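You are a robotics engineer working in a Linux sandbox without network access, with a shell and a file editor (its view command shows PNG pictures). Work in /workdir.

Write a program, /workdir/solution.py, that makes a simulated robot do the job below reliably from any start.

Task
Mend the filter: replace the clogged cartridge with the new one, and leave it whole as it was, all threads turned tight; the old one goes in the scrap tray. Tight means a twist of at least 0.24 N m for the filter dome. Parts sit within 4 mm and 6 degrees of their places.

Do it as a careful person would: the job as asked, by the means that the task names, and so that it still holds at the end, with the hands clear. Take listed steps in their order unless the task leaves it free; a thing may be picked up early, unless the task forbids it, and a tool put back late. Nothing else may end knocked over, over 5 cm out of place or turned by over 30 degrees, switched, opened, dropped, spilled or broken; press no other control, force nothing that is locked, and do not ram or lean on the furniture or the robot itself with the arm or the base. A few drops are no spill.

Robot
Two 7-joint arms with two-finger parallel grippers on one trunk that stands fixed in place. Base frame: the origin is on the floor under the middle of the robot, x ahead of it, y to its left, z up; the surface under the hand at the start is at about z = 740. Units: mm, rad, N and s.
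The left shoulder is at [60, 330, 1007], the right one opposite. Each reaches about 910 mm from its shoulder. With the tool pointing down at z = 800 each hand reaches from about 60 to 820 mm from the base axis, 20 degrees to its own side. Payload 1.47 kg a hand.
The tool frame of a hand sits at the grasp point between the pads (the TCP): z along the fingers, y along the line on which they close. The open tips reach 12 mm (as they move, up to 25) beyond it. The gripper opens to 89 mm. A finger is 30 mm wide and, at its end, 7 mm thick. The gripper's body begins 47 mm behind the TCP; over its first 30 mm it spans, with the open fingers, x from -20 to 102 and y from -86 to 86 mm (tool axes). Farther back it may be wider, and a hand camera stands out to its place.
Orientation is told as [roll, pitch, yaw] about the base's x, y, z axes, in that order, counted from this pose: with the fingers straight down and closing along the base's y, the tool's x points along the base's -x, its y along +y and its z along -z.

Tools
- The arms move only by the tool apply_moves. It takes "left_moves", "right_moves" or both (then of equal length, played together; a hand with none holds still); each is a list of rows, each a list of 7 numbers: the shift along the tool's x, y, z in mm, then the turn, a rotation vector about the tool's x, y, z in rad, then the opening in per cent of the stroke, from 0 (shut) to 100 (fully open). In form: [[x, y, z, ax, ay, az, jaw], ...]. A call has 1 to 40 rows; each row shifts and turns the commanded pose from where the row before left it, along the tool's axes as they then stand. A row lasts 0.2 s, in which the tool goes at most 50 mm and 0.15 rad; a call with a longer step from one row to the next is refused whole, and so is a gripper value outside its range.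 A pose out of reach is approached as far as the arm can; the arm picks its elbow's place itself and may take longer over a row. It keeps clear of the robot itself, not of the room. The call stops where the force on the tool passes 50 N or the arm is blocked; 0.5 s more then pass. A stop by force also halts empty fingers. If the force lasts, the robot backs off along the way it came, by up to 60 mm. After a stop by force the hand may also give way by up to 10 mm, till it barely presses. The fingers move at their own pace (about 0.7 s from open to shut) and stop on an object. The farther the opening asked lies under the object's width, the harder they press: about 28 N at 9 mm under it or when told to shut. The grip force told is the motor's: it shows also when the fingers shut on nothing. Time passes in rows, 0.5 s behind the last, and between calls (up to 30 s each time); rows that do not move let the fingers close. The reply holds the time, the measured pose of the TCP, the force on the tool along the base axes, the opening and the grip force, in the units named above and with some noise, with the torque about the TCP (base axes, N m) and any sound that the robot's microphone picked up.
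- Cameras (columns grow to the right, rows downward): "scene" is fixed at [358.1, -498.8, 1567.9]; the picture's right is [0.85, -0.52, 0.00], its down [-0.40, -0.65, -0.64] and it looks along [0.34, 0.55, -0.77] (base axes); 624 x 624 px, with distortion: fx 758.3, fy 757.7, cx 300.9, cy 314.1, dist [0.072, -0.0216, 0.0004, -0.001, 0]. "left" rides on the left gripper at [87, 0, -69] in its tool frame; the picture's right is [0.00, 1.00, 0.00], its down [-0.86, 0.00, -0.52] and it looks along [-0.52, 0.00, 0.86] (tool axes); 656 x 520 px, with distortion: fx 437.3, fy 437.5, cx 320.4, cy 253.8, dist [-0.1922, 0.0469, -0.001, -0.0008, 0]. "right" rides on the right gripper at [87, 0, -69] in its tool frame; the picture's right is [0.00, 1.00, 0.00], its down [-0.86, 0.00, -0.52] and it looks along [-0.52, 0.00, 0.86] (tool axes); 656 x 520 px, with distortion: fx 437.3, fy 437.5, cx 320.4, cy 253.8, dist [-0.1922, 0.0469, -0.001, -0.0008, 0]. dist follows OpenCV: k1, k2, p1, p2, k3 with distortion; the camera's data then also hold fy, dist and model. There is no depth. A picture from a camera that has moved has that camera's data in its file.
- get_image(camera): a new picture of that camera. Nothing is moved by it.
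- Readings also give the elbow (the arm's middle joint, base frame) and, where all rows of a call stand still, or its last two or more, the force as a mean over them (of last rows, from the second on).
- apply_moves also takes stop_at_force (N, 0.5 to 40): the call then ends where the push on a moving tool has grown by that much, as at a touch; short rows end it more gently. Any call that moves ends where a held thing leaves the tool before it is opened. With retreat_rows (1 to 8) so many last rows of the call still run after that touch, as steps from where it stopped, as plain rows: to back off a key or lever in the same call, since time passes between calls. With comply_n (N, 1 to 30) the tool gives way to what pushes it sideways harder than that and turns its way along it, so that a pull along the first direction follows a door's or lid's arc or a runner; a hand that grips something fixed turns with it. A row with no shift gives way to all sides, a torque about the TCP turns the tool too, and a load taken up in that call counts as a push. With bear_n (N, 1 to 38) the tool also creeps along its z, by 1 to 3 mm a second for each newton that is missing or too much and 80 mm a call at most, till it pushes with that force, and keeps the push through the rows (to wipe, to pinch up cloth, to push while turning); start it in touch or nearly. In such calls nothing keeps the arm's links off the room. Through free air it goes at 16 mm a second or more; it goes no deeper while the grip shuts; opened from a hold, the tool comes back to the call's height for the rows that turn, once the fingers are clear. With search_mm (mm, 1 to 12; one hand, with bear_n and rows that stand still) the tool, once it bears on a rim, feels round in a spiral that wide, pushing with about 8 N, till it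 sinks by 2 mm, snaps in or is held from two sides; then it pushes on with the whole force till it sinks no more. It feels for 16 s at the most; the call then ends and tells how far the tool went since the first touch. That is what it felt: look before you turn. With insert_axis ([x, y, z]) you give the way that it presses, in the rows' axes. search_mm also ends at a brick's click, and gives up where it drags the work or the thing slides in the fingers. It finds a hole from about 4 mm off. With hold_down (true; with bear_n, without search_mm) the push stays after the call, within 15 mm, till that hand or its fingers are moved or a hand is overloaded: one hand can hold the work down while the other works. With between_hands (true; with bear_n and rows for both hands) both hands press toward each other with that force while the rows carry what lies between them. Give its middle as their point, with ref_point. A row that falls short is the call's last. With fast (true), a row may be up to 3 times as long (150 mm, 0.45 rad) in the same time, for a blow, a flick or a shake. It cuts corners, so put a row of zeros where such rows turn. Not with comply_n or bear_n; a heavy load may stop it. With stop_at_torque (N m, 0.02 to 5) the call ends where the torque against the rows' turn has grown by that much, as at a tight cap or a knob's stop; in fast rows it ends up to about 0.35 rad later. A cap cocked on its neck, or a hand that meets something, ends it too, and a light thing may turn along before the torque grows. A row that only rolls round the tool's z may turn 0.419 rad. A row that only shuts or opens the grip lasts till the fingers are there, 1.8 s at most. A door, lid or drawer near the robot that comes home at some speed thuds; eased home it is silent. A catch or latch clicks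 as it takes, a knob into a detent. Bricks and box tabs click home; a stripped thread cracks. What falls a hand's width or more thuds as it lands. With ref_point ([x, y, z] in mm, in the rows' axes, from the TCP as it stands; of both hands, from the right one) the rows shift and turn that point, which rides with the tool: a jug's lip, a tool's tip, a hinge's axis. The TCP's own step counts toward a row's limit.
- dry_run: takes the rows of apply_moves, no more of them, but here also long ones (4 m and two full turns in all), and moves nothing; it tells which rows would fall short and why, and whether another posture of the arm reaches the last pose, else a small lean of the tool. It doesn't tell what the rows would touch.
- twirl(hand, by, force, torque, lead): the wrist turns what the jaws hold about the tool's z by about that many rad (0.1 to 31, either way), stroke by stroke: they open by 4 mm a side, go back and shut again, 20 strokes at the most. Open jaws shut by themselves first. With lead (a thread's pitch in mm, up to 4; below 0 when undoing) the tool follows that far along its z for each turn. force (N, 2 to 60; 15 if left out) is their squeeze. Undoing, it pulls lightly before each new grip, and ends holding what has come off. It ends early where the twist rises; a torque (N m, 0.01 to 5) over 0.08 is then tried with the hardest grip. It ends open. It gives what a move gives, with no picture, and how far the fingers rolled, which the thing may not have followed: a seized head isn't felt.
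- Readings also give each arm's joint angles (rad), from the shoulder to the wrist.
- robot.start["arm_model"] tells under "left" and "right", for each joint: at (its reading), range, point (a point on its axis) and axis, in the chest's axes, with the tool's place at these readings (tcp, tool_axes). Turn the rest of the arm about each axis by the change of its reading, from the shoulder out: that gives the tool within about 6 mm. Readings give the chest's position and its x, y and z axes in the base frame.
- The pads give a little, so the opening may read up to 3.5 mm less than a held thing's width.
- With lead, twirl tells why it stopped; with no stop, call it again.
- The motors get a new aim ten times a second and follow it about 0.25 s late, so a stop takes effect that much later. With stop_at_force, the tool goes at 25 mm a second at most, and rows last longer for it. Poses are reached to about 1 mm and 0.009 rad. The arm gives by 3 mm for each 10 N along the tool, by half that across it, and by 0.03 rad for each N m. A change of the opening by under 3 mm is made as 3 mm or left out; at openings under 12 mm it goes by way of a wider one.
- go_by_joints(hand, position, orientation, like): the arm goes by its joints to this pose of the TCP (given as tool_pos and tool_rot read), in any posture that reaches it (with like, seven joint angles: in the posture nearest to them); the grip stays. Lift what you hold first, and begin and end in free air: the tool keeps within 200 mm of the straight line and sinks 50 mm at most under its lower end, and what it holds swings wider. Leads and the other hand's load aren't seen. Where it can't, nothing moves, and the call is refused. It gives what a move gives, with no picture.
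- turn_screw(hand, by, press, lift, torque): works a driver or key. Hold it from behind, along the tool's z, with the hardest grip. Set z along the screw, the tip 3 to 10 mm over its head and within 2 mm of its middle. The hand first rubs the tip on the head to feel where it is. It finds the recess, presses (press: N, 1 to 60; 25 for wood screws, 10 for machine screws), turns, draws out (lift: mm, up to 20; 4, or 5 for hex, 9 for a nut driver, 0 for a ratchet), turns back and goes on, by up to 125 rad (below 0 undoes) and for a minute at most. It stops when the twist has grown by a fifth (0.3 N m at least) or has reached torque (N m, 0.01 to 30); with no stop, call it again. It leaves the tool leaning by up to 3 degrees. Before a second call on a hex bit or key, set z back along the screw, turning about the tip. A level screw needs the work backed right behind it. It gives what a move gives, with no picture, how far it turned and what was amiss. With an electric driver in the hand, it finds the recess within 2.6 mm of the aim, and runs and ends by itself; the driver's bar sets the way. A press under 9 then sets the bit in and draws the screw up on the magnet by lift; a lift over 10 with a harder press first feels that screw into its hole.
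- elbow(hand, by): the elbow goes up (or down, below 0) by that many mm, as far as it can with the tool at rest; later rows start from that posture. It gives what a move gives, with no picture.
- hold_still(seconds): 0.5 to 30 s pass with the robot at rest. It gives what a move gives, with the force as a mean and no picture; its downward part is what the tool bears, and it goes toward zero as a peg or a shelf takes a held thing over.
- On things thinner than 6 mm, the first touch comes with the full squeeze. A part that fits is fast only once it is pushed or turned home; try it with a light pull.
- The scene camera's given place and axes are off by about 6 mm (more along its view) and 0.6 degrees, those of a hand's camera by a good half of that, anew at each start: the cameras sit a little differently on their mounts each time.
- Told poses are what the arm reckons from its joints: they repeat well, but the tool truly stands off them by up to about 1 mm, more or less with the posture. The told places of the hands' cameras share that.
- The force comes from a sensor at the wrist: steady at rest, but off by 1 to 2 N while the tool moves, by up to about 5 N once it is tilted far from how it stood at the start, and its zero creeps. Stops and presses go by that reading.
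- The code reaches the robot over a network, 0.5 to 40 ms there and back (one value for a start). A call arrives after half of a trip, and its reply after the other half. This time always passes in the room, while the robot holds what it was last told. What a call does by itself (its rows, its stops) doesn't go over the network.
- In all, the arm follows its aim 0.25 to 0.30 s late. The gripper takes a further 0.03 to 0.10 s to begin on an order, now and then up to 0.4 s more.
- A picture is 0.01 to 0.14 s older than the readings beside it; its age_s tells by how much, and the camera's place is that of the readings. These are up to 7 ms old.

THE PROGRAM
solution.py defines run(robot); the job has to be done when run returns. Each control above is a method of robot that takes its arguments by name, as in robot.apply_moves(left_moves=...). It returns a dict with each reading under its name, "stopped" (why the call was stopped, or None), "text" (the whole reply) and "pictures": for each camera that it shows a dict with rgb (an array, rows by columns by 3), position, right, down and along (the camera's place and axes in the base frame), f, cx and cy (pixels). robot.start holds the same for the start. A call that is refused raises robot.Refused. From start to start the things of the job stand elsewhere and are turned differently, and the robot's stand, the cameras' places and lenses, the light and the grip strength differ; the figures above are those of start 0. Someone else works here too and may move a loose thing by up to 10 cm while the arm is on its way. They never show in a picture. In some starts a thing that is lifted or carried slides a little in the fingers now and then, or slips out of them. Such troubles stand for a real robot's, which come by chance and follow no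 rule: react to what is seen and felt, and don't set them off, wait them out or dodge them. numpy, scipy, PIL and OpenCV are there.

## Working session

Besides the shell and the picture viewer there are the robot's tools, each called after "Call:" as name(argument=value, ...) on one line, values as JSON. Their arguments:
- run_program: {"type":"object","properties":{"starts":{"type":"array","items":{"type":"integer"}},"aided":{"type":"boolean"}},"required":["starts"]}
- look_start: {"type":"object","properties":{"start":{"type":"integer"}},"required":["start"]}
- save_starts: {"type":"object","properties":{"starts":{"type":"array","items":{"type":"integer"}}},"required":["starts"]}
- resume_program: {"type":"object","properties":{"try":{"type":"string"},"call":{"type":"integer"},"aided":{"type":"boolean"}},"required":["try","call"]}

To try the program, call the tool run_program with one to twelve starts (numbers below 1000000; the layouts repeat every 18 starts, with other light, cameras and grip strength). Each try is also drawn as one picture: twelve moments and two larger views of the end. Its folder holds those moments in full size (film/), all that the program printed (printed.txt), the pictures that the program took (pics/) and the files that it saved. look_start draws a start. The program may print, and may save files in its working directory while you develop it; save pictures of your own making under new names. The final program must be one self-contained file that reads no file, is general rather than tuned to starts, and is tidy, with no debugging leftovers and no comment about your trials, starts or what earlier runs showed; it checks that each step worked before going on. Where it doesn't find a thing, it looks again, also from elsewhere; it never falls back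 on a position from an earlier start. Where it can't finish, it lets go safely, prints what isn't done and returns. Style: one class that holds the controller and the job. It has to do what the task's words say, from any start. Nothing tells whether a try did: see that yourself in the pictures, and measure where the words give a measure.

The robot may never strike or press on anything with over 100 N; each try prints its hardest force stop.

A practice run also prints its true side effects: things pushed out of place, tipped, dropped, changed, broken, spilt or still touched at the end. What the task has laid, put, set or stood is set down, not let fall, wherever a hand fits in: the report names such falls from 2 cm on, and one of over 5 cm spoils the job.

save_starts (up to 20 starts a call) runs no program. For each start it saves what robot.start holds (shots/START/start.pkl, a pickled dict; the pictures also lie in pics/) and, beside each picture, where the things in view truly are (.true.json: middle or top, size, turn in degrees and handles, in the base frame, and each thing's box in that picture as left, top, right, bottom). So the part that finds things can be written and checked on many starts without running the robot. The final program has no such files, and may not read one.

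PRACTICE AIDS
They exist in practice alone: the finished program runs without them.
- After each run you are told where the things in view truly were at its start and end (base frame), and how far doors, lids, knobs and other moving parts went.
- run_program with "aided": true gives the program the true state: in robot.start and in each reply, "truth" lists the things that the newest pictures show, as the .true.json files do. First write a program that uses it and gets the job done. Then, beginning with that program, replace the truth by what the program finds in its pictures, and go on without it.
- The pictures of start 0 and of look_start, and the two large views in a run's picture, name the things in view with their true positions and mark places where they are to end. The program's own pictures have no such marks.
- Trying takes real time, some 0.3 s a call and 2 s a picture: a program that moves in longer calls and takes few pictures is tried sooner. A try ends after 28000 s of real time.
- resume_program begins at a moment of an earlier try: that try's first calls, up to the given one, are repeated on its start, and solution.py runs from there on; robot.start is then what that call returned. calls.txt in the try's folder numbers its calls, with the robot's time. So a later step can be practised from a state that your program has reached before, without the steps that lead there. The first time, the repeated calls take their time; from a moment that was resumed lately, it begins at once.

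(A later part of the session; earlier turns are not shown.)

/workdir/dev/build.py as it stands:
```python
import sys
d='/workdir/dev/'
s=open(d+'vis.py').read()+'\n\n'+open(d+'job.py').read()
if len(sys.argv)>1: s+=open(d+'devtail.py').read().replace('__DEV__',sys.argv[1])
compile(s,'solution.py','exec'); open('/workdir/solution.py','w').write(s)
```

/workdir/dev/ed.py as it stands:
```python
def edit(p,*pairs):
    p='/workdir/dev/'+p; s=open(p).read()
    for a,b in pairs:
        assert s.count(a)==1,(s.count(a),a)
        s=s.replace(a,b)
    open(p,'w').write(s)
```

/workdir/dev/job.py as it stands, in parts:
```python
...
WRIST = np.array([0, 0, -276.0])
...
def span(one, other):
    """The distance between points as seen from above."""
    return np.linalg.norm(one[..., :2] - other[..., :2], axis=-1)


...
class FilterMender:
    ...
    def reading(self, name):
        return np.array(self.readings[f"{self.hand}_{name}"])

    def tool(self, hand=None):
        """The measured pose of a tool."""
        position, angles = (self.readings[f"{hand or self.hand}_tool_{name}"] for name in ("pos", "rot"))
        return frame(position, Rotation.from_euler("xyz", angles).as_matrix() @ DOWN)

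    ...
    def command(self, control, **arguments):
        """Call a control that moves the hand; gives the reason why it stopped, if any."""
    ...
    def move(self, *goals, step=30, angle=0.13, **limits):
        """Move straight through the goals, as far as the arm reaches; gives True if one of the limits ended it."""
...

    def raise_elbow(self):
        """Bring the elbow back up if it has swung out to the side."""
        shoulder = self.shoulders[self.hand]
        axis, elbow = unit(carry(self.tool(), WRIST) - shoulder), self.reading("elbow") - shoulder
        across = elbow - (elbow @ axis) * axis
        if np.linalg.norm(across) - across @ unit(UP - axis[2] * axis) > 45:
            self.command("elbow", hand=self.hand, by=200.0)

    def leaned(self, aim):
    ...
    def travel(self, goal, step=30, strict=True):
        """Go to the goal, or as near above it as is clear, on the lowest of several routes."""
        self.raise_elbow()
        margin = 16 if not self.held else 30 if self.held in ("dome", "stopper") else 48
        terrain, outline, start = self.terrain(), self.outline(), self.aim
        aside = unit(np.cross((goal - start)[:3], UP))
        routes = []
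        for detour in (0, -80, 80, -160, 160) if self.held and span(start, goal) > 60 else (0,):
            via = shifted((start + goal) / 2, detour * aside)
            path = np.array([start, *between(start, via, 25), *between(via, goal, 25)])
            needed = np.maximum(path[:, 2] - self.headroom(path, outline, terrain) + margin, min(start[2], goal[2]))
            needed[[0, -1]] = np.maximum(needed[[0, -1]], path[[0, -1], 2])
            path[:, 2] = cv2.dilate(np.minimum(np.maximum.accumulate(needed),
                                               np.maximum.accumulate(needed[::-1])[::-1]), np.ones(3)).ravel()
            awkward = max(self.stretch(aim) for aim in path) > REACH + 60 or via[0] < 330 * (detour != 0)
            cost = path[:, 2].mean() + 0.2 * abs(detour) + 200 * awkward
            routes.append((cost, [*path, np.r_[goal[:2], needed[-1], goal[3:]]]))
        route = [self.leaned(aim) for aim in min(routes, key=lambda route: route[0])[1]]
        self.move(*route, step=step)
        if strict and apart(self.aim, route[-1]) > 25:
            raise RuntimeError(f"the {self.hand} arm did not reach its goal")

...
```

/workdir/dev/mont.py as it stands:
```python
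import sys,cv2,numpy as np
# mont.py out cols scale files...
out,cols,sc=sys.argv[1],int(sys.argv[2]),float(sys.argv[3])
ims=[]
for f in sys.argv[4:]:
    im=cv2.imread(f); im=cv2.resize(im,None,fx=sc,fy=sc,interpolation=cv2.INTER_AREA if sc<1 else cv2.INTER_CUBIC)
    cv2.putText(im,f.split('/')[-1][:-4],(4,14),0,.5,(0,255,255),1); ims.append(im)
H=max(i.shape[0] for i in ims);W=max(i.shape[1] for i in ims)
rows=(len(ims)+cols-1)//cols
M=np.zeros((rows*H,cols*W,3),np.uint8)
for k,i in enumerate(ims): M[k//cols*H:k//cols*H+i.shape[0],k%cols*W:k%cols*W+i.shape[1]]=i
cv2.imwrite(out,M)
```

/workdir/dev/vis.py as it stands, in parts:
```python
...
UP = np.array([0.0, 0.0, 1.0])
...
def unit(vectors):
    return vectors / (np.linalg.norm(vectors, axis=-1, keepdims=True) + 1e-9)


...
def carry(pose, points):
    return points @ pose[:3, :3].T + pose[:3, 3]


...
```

Call:
resume_program(try="044_start138", call=81)

```text
start 138: the program ran to its end; ended at 224 s after 8 calls; force stops 0; side effects: wf old is still touched; picture: runs/047_start138/film.png
truly, at the start (base frame, mm): water filter middle [524.0, 28.0, 810.0], turned -86.0 degrees; new cartridge middle [617.0, 332.0, 794.0], turned 88.0 degrees; cartridge cage middle [512.0, 74.0, 816.0], turned -86.0 degrees; filter dome middle [512.0, 74.0, 841.0], turned -86.0 degrees; clogged cartridge middle [512.0, 74.0, 814.0], turned -86.0 degrees; scrap top [623.0, -263.0, 744.0], turned -79.0 degrees; scrap tray middle [623.0, -263.0, 760.0], turned -79.0 degrees; steel dish middle [617.0, 332.0, 745.0], turned -92.0 degrees; bottom letter boxes door middle [547.0, -556.0, 1070.0], turned to 0.0 degrees (shut 0.0, open 105.0); network plug middle [566.0, -388.0, 746.0], turned 90.0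 degrees; network plug middle [566.0, -432.0, 746.0], turned 90.0 degrees
truly, at the end (base frame, mm): water filter middle [525.0, 19.0, 810.0], turned -88.0 degrees; new cartridge middle [617.0, 332.0, 794.0], turned 88.0 degrees; cartridge cage middle [361.0, -55.0, 790.0], turned -108.0 degrees; sealing stopper middle [361.0, -55.0, 839.0], turned -108.0 degrees; filter dome middle [465.0, 236.0, 816.0], turned -69.0 degrees; clogged cartridge middle [626.0, -264.0, 884.0], turned -131.0 degrees; scrap top [623.0, -263.0, 744.0], turned -79.0 degrees; scrap tray middle [623.0, -263.0, 760.0], turned -79.0 degrees; network plug middle [566.0, -388.0, 746.0], turned 90.0 degrees; blue network lead middle [698.0, -410.0, 743.0]; network plug middle [566.0, -432.0, 746.0], turned 90.0 degrees; power plug middle [568.0, -488.0, 745.0], turned 90.0 degrees; black power lead middle [698.0, -510.0, 742.0]; power plug middle [568.0, -532.0, 745.0], turned 90.0 degrees; steel dish middle [617.0, 332.0, 745.0], turned -92.0 degrees; bottom letter boxes door middle [547.0, -556.0, 1070.0], turned to 0.0 degrees (shut 0.0, open 105.0)
truly, parts that move: bottom letter boxes door turns from 0 (shut) to 105 (open) degrees: 0 at the start, 0 to 0 on the way, 0 at the end
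start [510.  73. 912.] [ 309.1 -302.9 1168.2] [ 3.047 -0.939 -1.855] 78
moved [538. -11. 912.] [ 296.1 -360.1 1186.1] [ 2.8   -0.869 -1.822] 78
raised [538. -12. 912.] [ 251.9 -316.2 1233.9] [ 2.993 -0.585 -2.215] 25
moved [567. -95. 912.] [ 246.1 -361.  1237. ] [ 2.735 -0.581 -2.103] 31
raised [567. -95. 912.] [ 224.8 -327.  1253.9] [ 2.939 -0.449 -2.391] 11
moved [ 595. -179.  912.] [ 227.2 -370.  1249.9] [ 2.667 -0.487 -2.25 ] 18
raised [ 595. -179.  912.] [ 221.9 -357.1 1254.9] [ 2.744 -0.447 -2.353] 13
moved [ 623. -263.  912.] [ 226.  -383.8 1247.9] [ 2.615 -0.487 -2.363] 14
raised [ 623. -263.  912.] [ 222.  -365.9 1253.9] [ 2.742 -0.438 -2.529] 8
```

```bash
cd /workdir && cp dev/final_4.py solution.py
```

```text
(no output)
```

```bash
cd /workdir/dev && python3 - <<'EOF'
from ed import edit
edit('job.py',('''    def raise_elbow(self):
        """Bring the elbow back up if it has swung out to the side."""
        shoulder = self.shoulders[self.hand]
        axis, elbow = unit(carry(self.tool(), WRIST) - shoulder), self.reading("elbow") - shoulder
        across = elbow - (elbow @ axis) * axis
        if np.linalg.norm(across) - across @ unit(UP - axis[2] * axis) > 45:
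            self.command("elbow", hand=self.hand, by=200.0)
''','''    def elbow_out(self):
        """Whether the elbow has swung down and out to the side, where it may meet the room."""
        shoulder = self.shoulders[self.hand]
        axis, elbow = unit(carry(self.tool(), WRIST) - shoulder), self.reading("elbow") - shoulder
        across = elbow - (elbow @ axis) * axis
        return np.linalg.norm(across) - across @ unit(UP - axis[2] * axis) > 45

    def raise_elbow(self):
        if self.elbow_out():
            self.command("elbow", hand=self.hand, by=200.0)
'''),
('''        self.move(*route, step=step)
        if strict''','''        while self.elbow_out() and len(route) > 4 and span(route[0], route[-1]) > 80:  # held down by a joint's limit
            self.move(*route[:3], step=step)
            self.raise_elbow()
            route = route[3:]
        self.move(*route, step=step)
        if strict'''))
EOF
cd /workdir; python3 dev/mont.py v/a.png 4 0.6 $(for n in 257 262 266 269 331 337 359 369; do echo runs/044_start138/pics/${n}_left.png; done); awk '{print $1,$2,substr($4,1,3)}' runs/044_start138/calls.txt | sed -n 228,300p | tr '\n' ';'
```

```text
228 513.3 app;229 513.3 get;230 515.1 app;231 516.2 app;232 518.2 app;233 518.2 get;234 518.4 dry;235 523.8 app;236 523.8 get;237 529.7 app;238 530.8 app;239 532.3 app;240 533.2 app;241 534.3 app;242 535.5 app;243 536.6 app;244 537.9 app;245 538.8 app;246 540.0 app;247 541.4 app;248 542.3 app;249 543.4 app;250 544.6 app;251 545.8 app;252 546.8 app;253 547.9 app;254 549.3 app;255 550.3 app;256 551.4 app;257 552.8 app;258 553.7 app;259 554.8 app;260 555.9 app;261 557.1 app;262 558.4 app;263 559.4 app;264 560.5 app;265 561.8 app;266 562.7 app;267 563.9 app;268 565.0 app;269 566.3 app;270 567.2 app;271 568.4 app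;272 569.5 app;273 570.9 app;274 571.8 app;275 573.0 app;276 574.3 app;277 575.3 app;278 576.4 app;279 577.5 app;280 578.7 app;281 580.0 app;282 580.9 app;283 582.1 app;284 583.2 app;285 584.3 app;286 585.7 app;287 586.9 app;288 586.9 dry;289 592.0 app;290 596.5 hol;291 598.1 app;292 599.8 app;293 601.5 app;294 608.7 app;295 608.7 get;296 612.6 app;297 612.6 get;298 617.6 app;299 617.6 get;300 621.0 app;
```

View /workdir/v/a.png

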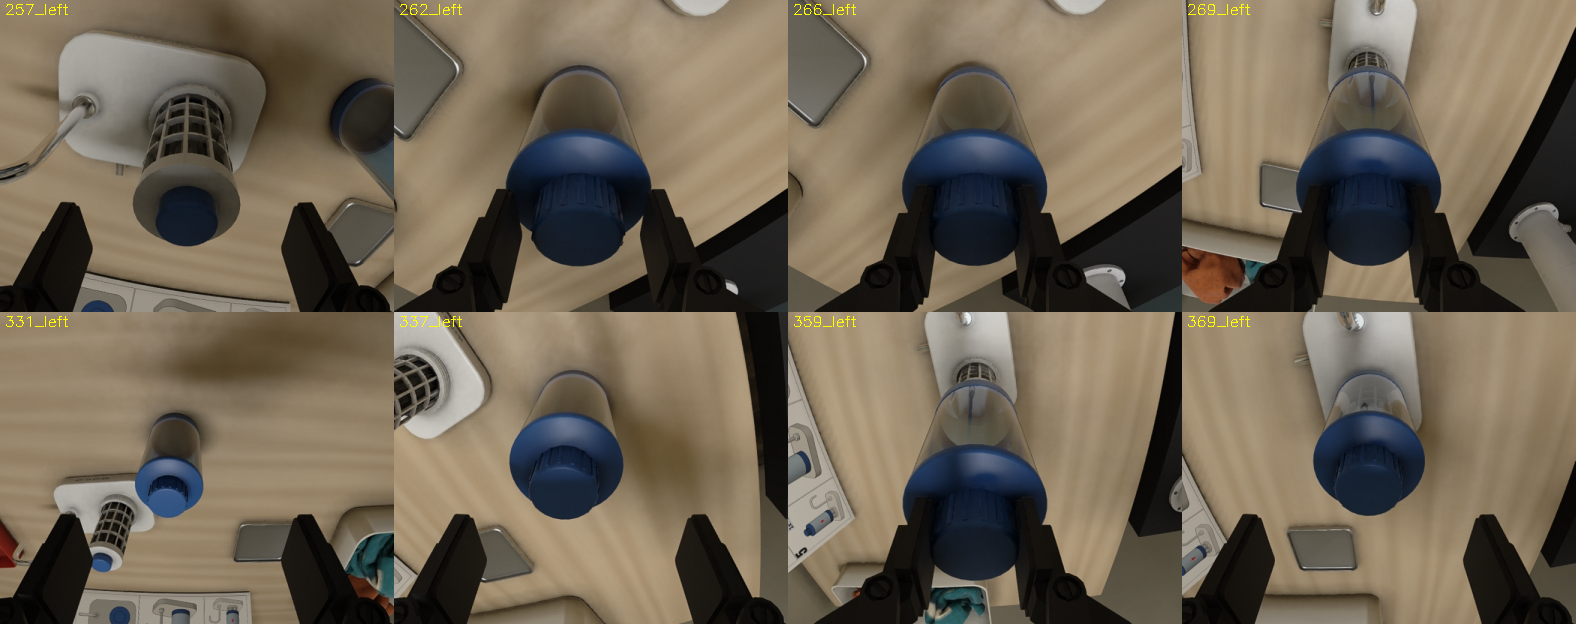

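```bash
cd /workdir && python3 dev/build.py && cp solution.py dev/final_5.py && awk 'length>120' solution.py | wc -l && wc -l solution.py && diff dev/final_4.py dev/final_5.py
```

```text
0
1452 solution.py
670,671c670,671
<     def raise_elbow(self):
<         """Bring the elbow back up if it has swung out to the side."""
---
>     def elbow_out(self):
>         """Whether the elbow has swung down and out to the side, where it may meet the room."""
675c675,678
<         if np.linalg.norm(across) - across @ unit(UP - axis[2] * axis) > 45:
---
>         return np.linalg.norm(across) - across @ unit(UP - axis[2] * axis) > 45
> 
>     def raise_elbow(self):
>         if self.elbow_out():
749a753,756
>         while self.elbow_out() and len(route) > 4 and span(route[0], route[-1]) > 80:  # held down by a joint's limit
>             self.move(*route[:3], step=step)
>             self.raise_elbow()
>             route = route[3:]
```

Call:
run_program(starts=[152,153,154,155,156,157,158,159,160,161,162,163])

```text
start 152: the program ran to its end; ended at 535 s after 233 calls; force stops 0; side effects: none; picture: runs/048_start152/film.png
truly, at the start (base frame, mm): water filter middle [589.0, -50.0, 810.0], turned -101.0 degrees; new cartridge middle [673.0, 279.0, 794.0], turned 100.0 degrees; cartridge cage middle [589.0, -3.0, 816.0], turned -101.0 degrees; filter dome middle [589.0, -3.0, 841.0], turned -101.0 degrees; clogged cartridge middle [589.0, -3.0, 814.0], turned -101.0 degrees; scrap top [627.0, -296.0, 744.0], turned -63.0 degrees; scrap tray middle [627.0, -296.0, 760.0], turned -63.0 degrees; network plug middle [566.0, -438.0, 746.0], turned 90.0 degrees
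truly, at the end (base frame, mm): water filter middle [588.0, -49.0, 810.0], turned -102.0 degrees; new cartridge middle [590.0, -3.0, 814.0], turned 72.0 degrees; cartridge cage middle [589.0, -3.0, 816.0], turned -109.0 degrees; filter dome middle [589.0, -2.0, 841.0], turned 87.0 degrees; clogged cartridge middle [627.0, -296.0, 794.0], turned -132.0 degrees; scrap top [627.0, -296.0, 744.0], turned -63.0 degrees; network plug middle [566.0, -438.0, 746.0], turned 90.0 degrees; scrap tray middle [627.0, -296.0, 760.0], turned -63.0 degrees; network plug middle [566.0, -482.0, 746.0], turned 90.0 degrees; power plug middle [568.0, -538.0, 745.0], turned 90.0 degrees; power plug middle [568.0, -582.0, 745.0], turned 90.0 degrees; blue network lead middle [698.0, -460.0, 743.0]; black power lead middle [698.0, -560.0, 742.0]
Trouble: the dome met something on its way in
The dome is on its seat and took a twist of 0.37 N m.
The filter is mended.

start 153: the program ran to its end; ended at 485 s after 206 calls; force stops 0; side effects: none; picture: runs/048_start153/film.png
truly, at the start (base frame, mm): water filter middle [743.0, 174.0, 810.0], turned -91.0 degrees; new cartridge middle [662.0, 399.0, 794.0], turned 113.0 degrees; cartridge cage middle [735.0, 220.0, 816.0], turned -91.0 degrees; sealing stopper middle [735.0, 220.0, 865.0], turned -91.0 degrees; filter dome middle [735.0, 220.0, 841.0], turned -91.0 degrees; clogged cartridge middle [735.0, 220.0, 814.0], turned -91.0 degrees; scrap top [664.0, -172.0, 744.0], turned -95.0 degrees; scrap tray middle [664.0, -172.0, 760.0], turned -95.0 degrees; network plug middle [616.0, -338.0, 746.0], turned 90.0 degrees; network plug middle [616.0, -382.0, 746.0], turned 90.0 degrees
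truly, at the end (base frame, mm): water filter middle [739.0, 175.0, 810.0], turned -94.0 degrees; new cartridge middle [734.0, 222.0, 814.0], turned 94.0 degrees; cartridge cage middle [733.0, 221.0, 816.0], turned -89.0 degrees; filter dome middle [733.0, 222.0, 841.0], turned 109.0 degrees; clogged cartridge middle [665.0, -172.0, 794.0], turned -157.0 degrees; scrap top [664.0, -172.0, 744.0], turned -95.0 degrees; scrap tray middle [664.0, -172.0, 760.0], turned -95.0 degrees; network plug middle [616.0, -338.0, 746.0], turned 90.0 degrees; bottom letter boxes door middle [597.0, -506.0, 1070.0], turned to 0.0 degrees (shut 0.0, open 105.0); network plug middle [616.0, -382.0, 746.0], turned 90.0 degrees; steel dish middle [662.0, 399.0, 745.0], turned -67.0 degrees; power plug middle [618.0, -438.0, 745.0], turned 90.0 degrees; blue network lead middle [748.0, -360.0, 743.0]
truly, parts that move: bottom letter boxes door turns from 0 (shut) to 105 (open) degrees: 0 at the start, 0 to 0 on the way, 0 at the end
The dome is on its seat and took a twist of 0.35 N m.
The filter is mended.

start 154: the program ran to its end; ended at 503 s after 214 calls; force stops 0; side effects: none; picture: runs/048_start154/film.png
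truly, at the start (base frame, mm): water filter middle [570.0, 23.0, 810.0], turned -98.0 degrees; new cartridge middle [608.0, 265.0, 794.0], turned 112.0 degrees; cartridge cage middle [568.0, 70.0, 816.0], turned -98.0 degrees; filter dome middle [568.0, 70.0, 841.0], turned -98.0 degrees; clogged cartridge middle [568.0, 70.0, 814.0], turned -98.0 degrees; scrap top [648.0, -257.0, 744.0], turned -91.0 degrees; steel dish middle [608.0, 265.0, 745.0], turned -68.0 degrees; scrap tray middle [648.0, -257.0, 760.0], turned -91.0 degrees; teal t-shirt middle [629.0, 533.0, 781.0], its own corners (two of the hem, then the upper outer ends) [[694.0, 533.0, 746.0], [633.0, 531.0, 746.0], [595.0, 627.0, 746.0], [680.0, 452.0, 746.0]], the middle of its top edge [554.0, 562.0, 751.0], 18% lying open; network plug middle [566.0, -438.0, 746.0], turned 90.0 degrees
truly, at the end (base frame, mm): water filter middle [570.0, 23.0, 810.0], turned -98.0 degrees; new cartridge middle [568.0, 70.0, 814.0], turned 91.0 degrees; cartridge cage middle [567.0, 71.0, 816.0], turned -101.0 degrees; filter dome middle [568.0, 70.0, 841.0], turned 109.0 degrees; clogged cartridge middle [649.0, -256.0, 794.0], turned -129.0 degrees; scrap top [648.0, -257.0, 744.0], turned -91.0 degrees; network plug middle [566.0, -438.0, 746.0], turned 90.0 degrees; network plug middle [566.0, -482.0, 746.0], turned 90.0 degrees; power plug middle [568.0, -538.0, 745.0], turned 90.0 degrees; power plug middle [568.0, -582.0, 745.0], turned 90.0 degrees; scrap tray middle [648.0, -257.0, 760.0], turned -91.0 degrees; blue network lead middle [698.0, -460.0, 743.0]; steel dish middle [608.0, 265.0, 745.0], turned -68.0 degrees; black power lead middle [698.0, -560.0, 742.0]
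The dome is on its seat and took a twist of 0.35 N m.
The filter is mended.

start 155: the program ran to its end; ended at 469 s after 193 calls; force stops 0; side effects: none; picture: runs/048_start155/film.png
truly, at the start (base frame, mm): water filter middle [530.0, -31.0, 810.0], turned -148.0 degrees; new cartridge middle [600.0, 260.0, 794.0], turned 99.0 degrees; cartridge cage middle [564.0, 1.0, 816.0], turned -148.0 degrees; sealing stopper middle [564.0, 1.0, 865.0], turned -148.0 degrees; filter dome middle [564.0, 1.0, 841.0], turned -148.0 degrees; clogged cartridge middle [564.0, 1.0, 814.0], turned -148.0 degrees; scrap top [564.0, -277.0, 744.0], turned -118.0 degrees; steel dish middle [600.0, 260.0, 745.0], turned -81.0 degrees; scrap tray middle [564.0, -277.0, 760.0], turned -118.0 degrees; teal t-shirt middle [629.0, 483.0, 781.0], its own corners (two of the hem, then the upper outer ends) [[694.0, 483.0, 746.0], [633.0, 481.0, 746.0], [595.0, 577.0, 746.0], [680.0, 402.0, 746.0]], the middle of its top edge [554.0, 512.0, 751.0], 18% lying open
truly, at the end (base frame, mm): water filter middle [530.0, -30.0, 810.0], turned -148.0 degrees; new cartridge middle [566.0, 1.0, 814.0], turned 73.0 degrees; cartridge cage middle [565.0, 1.0, 816.0], turned -149.0 degrees; filter dome middle [565.0, 1.0, 841.0], turned 42.0 degrees; clogged cartridge middle [566.0, -276.0, 794.0], turned -175.0 degrees; scrap top [564.0, -277.0, 744.0], turned -118.0 degrees; scrap tray middle [564.0, -277.0, 760.0], turned -118.0 degrees; network plug middle [566.0, -488.0, 746.0], turned 90.0 degrees; network plug middle [566.0, -532.0, 746.0], turned 90.0 degrees; power plug middle [568.0, -588.0, 745.0], turned 90.0 degrees; steel dish middle [600.0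, 260.0, 745.0], turned -81.0 degrees; blue network lead middle [698.0, -510.0, 743.0]; power plug middle [568.0, -632.0, 745.0], turned 90.0 degrees; filter leaflet middle [832.0, -164.0, 873.0], turned -95.0 degrees
The dome is on its seat and took a twist of 0.36 N m.
The filter is mended.

start 156: the program ran to its end; ended at 519 s after 229 calls; force stops 0; side effects: none; picture: runs/048_start156/film.png
truly, at the start (base frame, mm): water filter middle [524.0, 28.0, 810.0], turned -86.0 degrees; new cartridge middle [617.0, 332.0, 794.0], turned 88.0 degrees; cartridge cage middle [512.0, 74.0, 816.0], turned -86.0 degrees; filter dome middle [512.0, 74.0, 841.0], turned -86.0 degrees; clogged cartridge middle [512.0, 74.0, 814.0], turned -86.0 degrees; scrap top [623.0, -263.0, 744.0], turned -79.0 degrees; steel dish middle [617.0, 332.0, 745.0], turned -92.0 degrees
truly, at the end (base frame, mm): water filter middle [523.0, 29.0, 810.0], turned -87.0 degrees; new cartridge middle [512.0, 75.0, 814.0], turned 57.0 degrees; cartridge cage middle [511.0, 74.0, 816.0], turned -82.0 degrees; filter dome middle [512.0, 75.0, 841.0], turned 107.0 degrees; clogged cartridge middle [625.0, -262.0, 794.0], turned -121.0 degrees; scrap top [623.0, -263.0, 744.0], turned -79.0 degrees; network plug middle [566.0, -388.0, 746.0], turned 90.0 degrees; scrap tray middle [623.0, -263.0, 760.0], turned -79.0 degrees; network plug middle [566.0, -432.0, 746.0], turned 90.0 degrees; power plug middle [568.0, -488.0, 745.0], turned 90.0 degrees; power plug middle [568.0, -532.0, 745.0], turned 90.0 degrees; blue network lead middle [698.0, -410.0, 743.0]; steel dish middle [617.0, 332.0, 745.0], turned -92.0 degrees; black power lead middle [698.0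, -510.0, 742.0]
Trouble: the dome met something on its way in
The dome is on its seat and took a twist of 0.34 N m.
The filter is mended.

start 157: the program ran to its end; ended at 498 s after 213 calls; force stops 0; side effects: none; picture: runs/048_start157/film.png
truly, at the start (base frame, mm): water filter middle [684.0, 115.0, 810.0], turned -111.0 degrees; new cartridge middle [579.0, 395.0, 794.0], turned 74.0 degrees; cartridge cage middle [692.0, 161.0, 816.0], turned -111.0 degrees; sealing stopper middle [692.0, 161.0, 865.0], turned -111.0 degrees; filter dome middle [692.0, 161.0, 841.0], turned -111.0 degrees; clogged cartridge middle [692.0, 161.0, 814.0], turned -111.0 degrees; scrap top [627.0, -145.0, 744.0], turned -97.0 degrees; scrap tray middle [627.0, -145.0, 760.0], turned -97.0 degrees; bottom letter boxes door middle [547.0, -506.0, 1070.0], turned to 0.0 degrees (shut 0.0, open 105.0); network plug middle [566.0, -338.0, 746.0], turned 90.0 degrees; steel dish middle [579.0, 395.0, 745.0], turned -106.0 degrees
truly, at the end (base frame, mm): water filter middle [683.0, 116.0, 810.0], turned -111.0 degrees; new cartridge middle [692.0, 162.0, 814.0], turned 51.0 degrees; cartridge cage middle [691.0, 162.0, 816.0], turned -112.0 degrees; sealing stopper middle [692.0, 162.0, 865.0], turned -112.0 degrees; filter dome middle [692.0, 162.0, 841.0], turned 102.0 degrees; clogged cartridge middle [630.0, -146.0, 794.0], turned -170.0 degrees; scrap top [627.0, -145.0, 744.0], turned -97.0 degrees; bottom letter boxes door middle [547.0, -506.0, 1070.0], turned to 0.0 degrees (shut 0.0, open 105.0); network plug middle [566.0, -338.0, 746.0], turned 90.0 degrees; network plug middle [566.0, -382.0, 746.0], turned 90.0 degrees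; scrap tray middle [627.0, -145.0, 760.0], turned -97.0 degrees; power plug middle [568.0, -438.0, 745.0], turned 90.0 degrees; power plug middle [568.0, -482.0, 745.0], turned 90.0 degrees; steel dish middle [579.0, 395.0, 745.0], turned -106.0 degrees; blue network lead middle [698.0, -360.0, 743.0]; black power lead middle [698.0, -460.0, 742.0]
truly, parts that move: bottom letter boxes door turns from 0 (shut) to 105 (open) degrees: 0 at the start, 0 to 0 on the way, 0 at the end
The dome is on its seat and took a twist of 0.35 N m.
The filter is mended.

start 158: the program ran to its end; ended at 485 s after 205 calls; force stops 0; side effects: none; picture: runs/048_start158/film.png
truly, at the start (base frame, mm): water filter middle [691.0, 67.0, 810.0], turned -94.0 degrees; new cartridge middle [697.0, 292.0, 794.0], turned 78.0 degrees; cartridge cage middle [686.0, 114.0, 816.0], turned -94.0 degrees; sealing stopper middle [686.0, 114.0, 865.0], turned -94.0 degrees; filter dome middle [686.0, 114.0, 841.0], turned -94.0 degrees; clogged cartridge middle [686.0, 114.0, 814.0], turned -94.0 degrees; scrap top [722.0, -229.0, 744.0], turned -93.0 degrees; scrap tray middle [722.0, -229.0, 760.0], turned -93.0 degrees; steel dish middle [697.0, 292.0, 745.0], turned -102.0 degrees; network plug middle [616.0, -388.0, 746.0], turned 90.0 degrees
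truly, at the end (base frame, mm): water filter middle [691.0, 67.0, 810.0], turned -94.0 degrees; new cartridge middle [686.0, 114.0, 814.0], turned 62.0 degrees; cartridge cage middle [685.0, 113.0, 816.0], turned -94.0 degrees; filter dome middle [685.0, 114.0, 841.0], turned 114.0 degrees; clogged cartridge middle [722.0, -231.0, 794.0], turned -170.0 degrees; scrap top [722.0, -229.0, 744.0], turned -93.0 degrees; network plug middle [616.0, -388.0, 746.0], turned 90.0 degrees; network plug middle [616.0, -432.0, 746.0], turned 90.0 degrees; power plug middle [618.0, -488.0, 745.0], turned 90.0 degrees; power plug middle [618.0, -532.0, 745.0], turned 90.0 degrees; scrap tray middle [722.0, -229.0, 760.0], turned -93.0 degrees; blue network lead middle [748.0, -410.0, 743.0]; steel dish middle [697.0, 292.0, 745.0], turned -102.0 degrees; black power lead middle [748.0, -510.0, 742.0]
The dome is on its seat and took a twist of 0.36 N m.
The filter is mended.

start 159: the program ran to its end; ended at 506 s after 213 calls; force stops 0; side effects: none; picture: runs/048_start159/film.png
truly, at the start (base frame, mm): water filter middle [635.0, -3.0, 810.0], turned -142.0 degrees; new cartridge middle [683.0, 214.0, 794.0], turned 67.0 degrees; cartridge cage middle [666.0, 32.0, 816.0], turned -142.0 degrees; sealing stopper middle [666.0, 32.0, 865.0], turned -142.0 degrees; filter dome middle [666.0, 32.0, 841.0], turned -142.0 degrees; clogged cartridge middle [666.0, 32.0, 814.0], turned -142.0 degrees; scrap top [726.0, -272.0, 744.0], turned -99.0 degrees; steel dish middle [683.0, 214.0, 745.0], turned -113.0 degrees
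truly, at the end (base frame, mm): water filter middle [634.0, 3.0, 810.0], turned -147.0 degrees; new cartridge middle [668.0, 35.0, 814.0], turned 43.0 degrees; cartridge cage middle [668.0, 35.0, 816.0], turned -143.0 degrees; filter dome middle [668.0, 35.0, 841.0], turned 60.0 degrees; clogged cartridge middle [728.0, -273.0, 794.0], turned 179.0 degrees; scrap top [726.0, -272.0, 744.0], turned -99.0 degrees; network plug middle [666.0, -488.0, 746.0], turned 90.0 degrees; scrap tray middle [726.0, -272.0, 760.0], turned -99.0 degrees; network plug middle [666.0, -532.0, 746.0], turned 90.0 degrees; steel dish middle [683.0, 214.0, 745.0], turned -113.0 degrees; power plug middle [668.0, -588.0, 745.0], turned 90.0 degrees
The dome is on its seat and took a twist of 0.35 N m.
The filter is mended.

start 160: the program ran to its end; ended at 471 s after 195 calls; force stops 0; side effects: none; picture: runs/048_start160/film.png
truly, at the start (base frame, mm): water filter middle [597.0, -54.0, 810.0], turned -58.0 degrees; new cartridge middle [619.0, 299.0, 794.0], turned 67.0 degrees; cartridge cage middle [566.0, -19.0, 816.0], turned -58.0 degrees; filter dome middle [566.0, -19.0, 841.0], turned -58.0 degrees; clogged cartridge middle [566.0, -19.0, 814.0], turned -58.0 degrees; scrap top [565.0, -295.0, 744.0], turned -97.0 degrees; steel dish middle [619.0, 299.0, 745.0], turned -113.0 degrees; scrap tray middle [565.0, -295.0, 760.0], turned -97.0 degrees
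truly, at the end (base frame, mm): water filter middle [598.0, -53.0, 810.0], turned -58.0 degrees; new cartridge middle [567.0, -19.0, 814.0], turned 36.0 degrees; cartridge cage middle [566.0, -19.0, 816.0], turned -55.0 degrees; filter dome middle [566.0, -18.0, 841.0], turned 134.0 degrees; clogged cartridge middle [567.0, -295.0, 794.0], turned -87.0 degrees; scrap top [565.0, -295.0, 744.0], turned -97.0 degrees; bottom letter boxes door middle [547.0, -606.0, 1070.0], turned to 0.0 degrees (shut 0.0, open 105.0); network plug middle [566.0, -438.0, 746.0], turned 90.0 degrees; network plug middle [566.0, -482.0, 746.0], turned 90.0 degrees; power plug middle [568.0, -538.0, 745.0], turned 90.0 degrees; scrap tray middle [565.0, -295.0, 760.0], turned -97.0 degrees; power plug middle [568.0, -582.0, 745.0], turned 90.0 degrees; blue network lead middle [698.0, -460.0, 743.0]; black power lead middle [698.0, -560.0, 742.0]; steel dish middle [619.0, 299.0, 745.0], turned -113.0 degrees
truly, parts that move: bottom letter boxes door turns from 0 (shut) to 105 (open) degrees: 0 at the start, 0 to 0 on the way, 0 at the end
The dome is on its seat and took a twist of 0.37 N m.
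The filter is mended.

start 161: the program ran to its end; ended at 471 s after 199 calls; force stops 0; side effects: none; picture: runs/048_start161/film.png
truly, at the start (base frame, mm): water filter middle [596.0, -29.0, 810.0], turned -19.0 degrees; new cartridge middle [582.0, 233.0, 794.0], turned 127.0 degrees; cartridge cage middle [549.0, -22.0, 816.0], turned -19.0 degrees; filter dome middle [549.0, -22.0, 841.0], turned -19.0 degrees; clogged cartridge middle [549.0, -22.0, 814.0], turned -19.0 degrees; scrap top [601.0, -227.0, 744.0], turned -94.0 degrees; scrap tray middle [601.0, -227.0, 760.0], turned -94.0 degrees; steel dish middle [582.0, 233.0, 745.0], turned -53.0 degrees; network plug middle [566.0, -438.0, 746.0], turned 90.0 degrees; network plug middle [566.0, -482.0, 746.0], turned 90.0 degrees
truly, at the end (base frame, mm): water filter middle [593.0, -32.0, 810.0], turned -22.0 degrees; new cartridge middle [547.0, -23.0, 814.0], turned 98.0 degrees; cartridge cage middle [547.0, -21.0, 816.0], turned -23.0 degrees; filter dome middle [547.0, -22.0, 841.0], turned 168.0 degrees; clogged cartridge middle [602.0, -227.0, 794.0], turned -41.0 degrees; scrap top [601.0, -227.0, 744.0], turned -94.0 degrees; bottom letter boxes door middle [547.0, -606.0, 1070.0], turned to 0.0 degrees (shut 0.0, open 105.0); network plug middle [566.0, -482.0, 746.0], turned 90.0 degrees; network plug middle [566.0, -438.0, 746.0], turned 90.0 degrees; power plug middle [568.0, -538.0, 745.0], turned 90.0 degrees; power plug middle [568.0, -582.0, 745.0], turned 90.0 degrees; blue network lead middle [698.0, -460.0, 743.0]; black power lead middle [698.0, -560.0, 742.0]; steel dish middle [582.0, 233.0, 745.0], turned -53.0 degrees; scrap tray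 middle [601.0, -227.0, 760.0], turned -94.0 degrees
truly, parts that move: bottom letter boxes door turns from 0 (shut) to 105 (open) degrees: 0 at the start, 0 to 0 on the way, 0 at the end
The dome is on its seat and took a twist of 0.36 N m.
The filter is mended.

start 162: the program ran to its end; ended at 491 s after 210 calls; force stops 0; side effects: none; picture: runs/048_start162/film.png
truly, at the start (base frame, mm): water filter middle [640.0, 42.0, 810.0], turned -69.0 degrees; new cartridge middle [660.0, 252.0, 794.0], turned 88.0 degrees; cartridge cage middle [615.0, 82.0, 816.0], turned -69.0 degrees; sealing stopper middle [615.0, 82.0, 865.0], turned -69.0 degrees; filter dome middle [615.0, 82.0, 841.0], turned -69.0 degrees; clogged cartridge middle [615.0, 82.0, 814.0], turned -69.0 degrees; scrap top [621.0, -224.0, 744.0], turned -87.0 degrees; steel dish middle [660.0, 252.0, 745.0], turned -92.0 degrees
truly, at the end (base frame, mm): water filter middle [640.0, 42.0, 810.0], turned -69.0 degrees; new cartridge middle [616.0, 82.0, 814.0], turned 72.0 degrees; cartridge cage middle [615.0, 82.0, 816.0], turned -69.0 degrees; sealing stopper middle [616.0, 82.0, 865.0], turned -69.0 degrees; filter dome middle [615.0, 82.0, 841.0], turned 137.0 degrees; clogged cartridge middle [622.0, -225.0, 794.0], turned -120.0 degrees; scrap top [621.0, -224.0, 744.0], turned -87.0 degrees; network plug middle [566.0, -438.0, 746.0], turned 90.0 degrees; scrap tray middle [621.0, -224.0, 760.0], turned -87.0 degrees; network plug middle [566.0, -482.0, 746.0], turned 90.0 degrees; power plug middle [568.0, -538.0, 745.0], turned 90.0 degrees; blue network lead middle [698.0, -460.0, 743.0]; steel dish middle [660.0, 252.0, 745.0], turned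 -92.0 degrees; power plug middle [568.0, -582.0, 745.0], turned 90.0 degrees; black power lead middle [698.0, -560.0, 742.0]
The dome is on its seat and took a twist of 0.36 N m.
The filter is mended.

start 163: the program ran to its end; ended at 465 s after 193 calls; force stops 0; side effects: none; picture: runs/048_start163/film.png
truly, at the start (base frame, mm): water filter middle [520.0, -99.0, 810.0], turned -65.0 degrees; new cartridge middle [569.0, 188.0, 794.0], turned 96.0 degrees; cartridge cage middle [493.0, -61.0, 816.0], turned -65.0 degrees; filter dome middle [493.0, -61.0, 841.0], turned -65.0 degrees; clogged cartridge middle [493.0, -61.0, 814.0], turned -65.0 degrees; scrap top [644.0, -402.0, 744.0], turned -115.0 degrees; steel dish middle [569.0, 188.0, 745.0], turned -84.0 degrees; scrap tray middle [644.0, -402.0, 760.0], turned -115.0 degrees; teal t-shirt middle [630.0, 433.0, 781.0], its own corners (two of the hem, then the upper outer ends) [[694.0, 433.0, 746.0], [633.0, 431.0, 746.0], [595.0, 527.0, 746.0], [680.0, 352.0, 746.0]], the middle of its top edge [554.0, 462.0, 751.0], 18% lying open
truly, at the end (base frame, mm): water filter middle [520.0, -99.0, 810.0], turned -66.0 degrees; new cartridge middle [494.0, -61.0, 814.0], turned 67.0 degrees; cartridge cage middle [493.0, -62.0, 816.0], turned -65.0 degrees; filter dome middle [493.0, -61.0, 841.0], turned 123.0 degrees; clogged cartridge middle [643.0, -402.0, 794.0], turned -105.0 degrees; scrap top [644.0, -402.0, 744.0], turned -115.0 degrees; network plug middle [566.0, -538.0, 746.0], turned 90.0 degrees; scrap tray middle [644.0, -402.0, 760.0], turned -115.0 degrees; network plug middle [566.0, -582.0, 746.0], turned 90.0 degrees; power plug middle [568.0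, -638.0, 745.0], turned 90.0 degrees; steel dish middle [569.0, 188.0, 745.0], turned -84.0 degrees; blue network lead middle [698.0, -560.0, 743.0]; power plug middle [568.0, -682.0, 745.0], turned 90.0 degrees; black power lead middle [698.0, -660.0, 742.0]
The dome is on its seat and took a twist of 0.38 N m.
The filter is mended.
```

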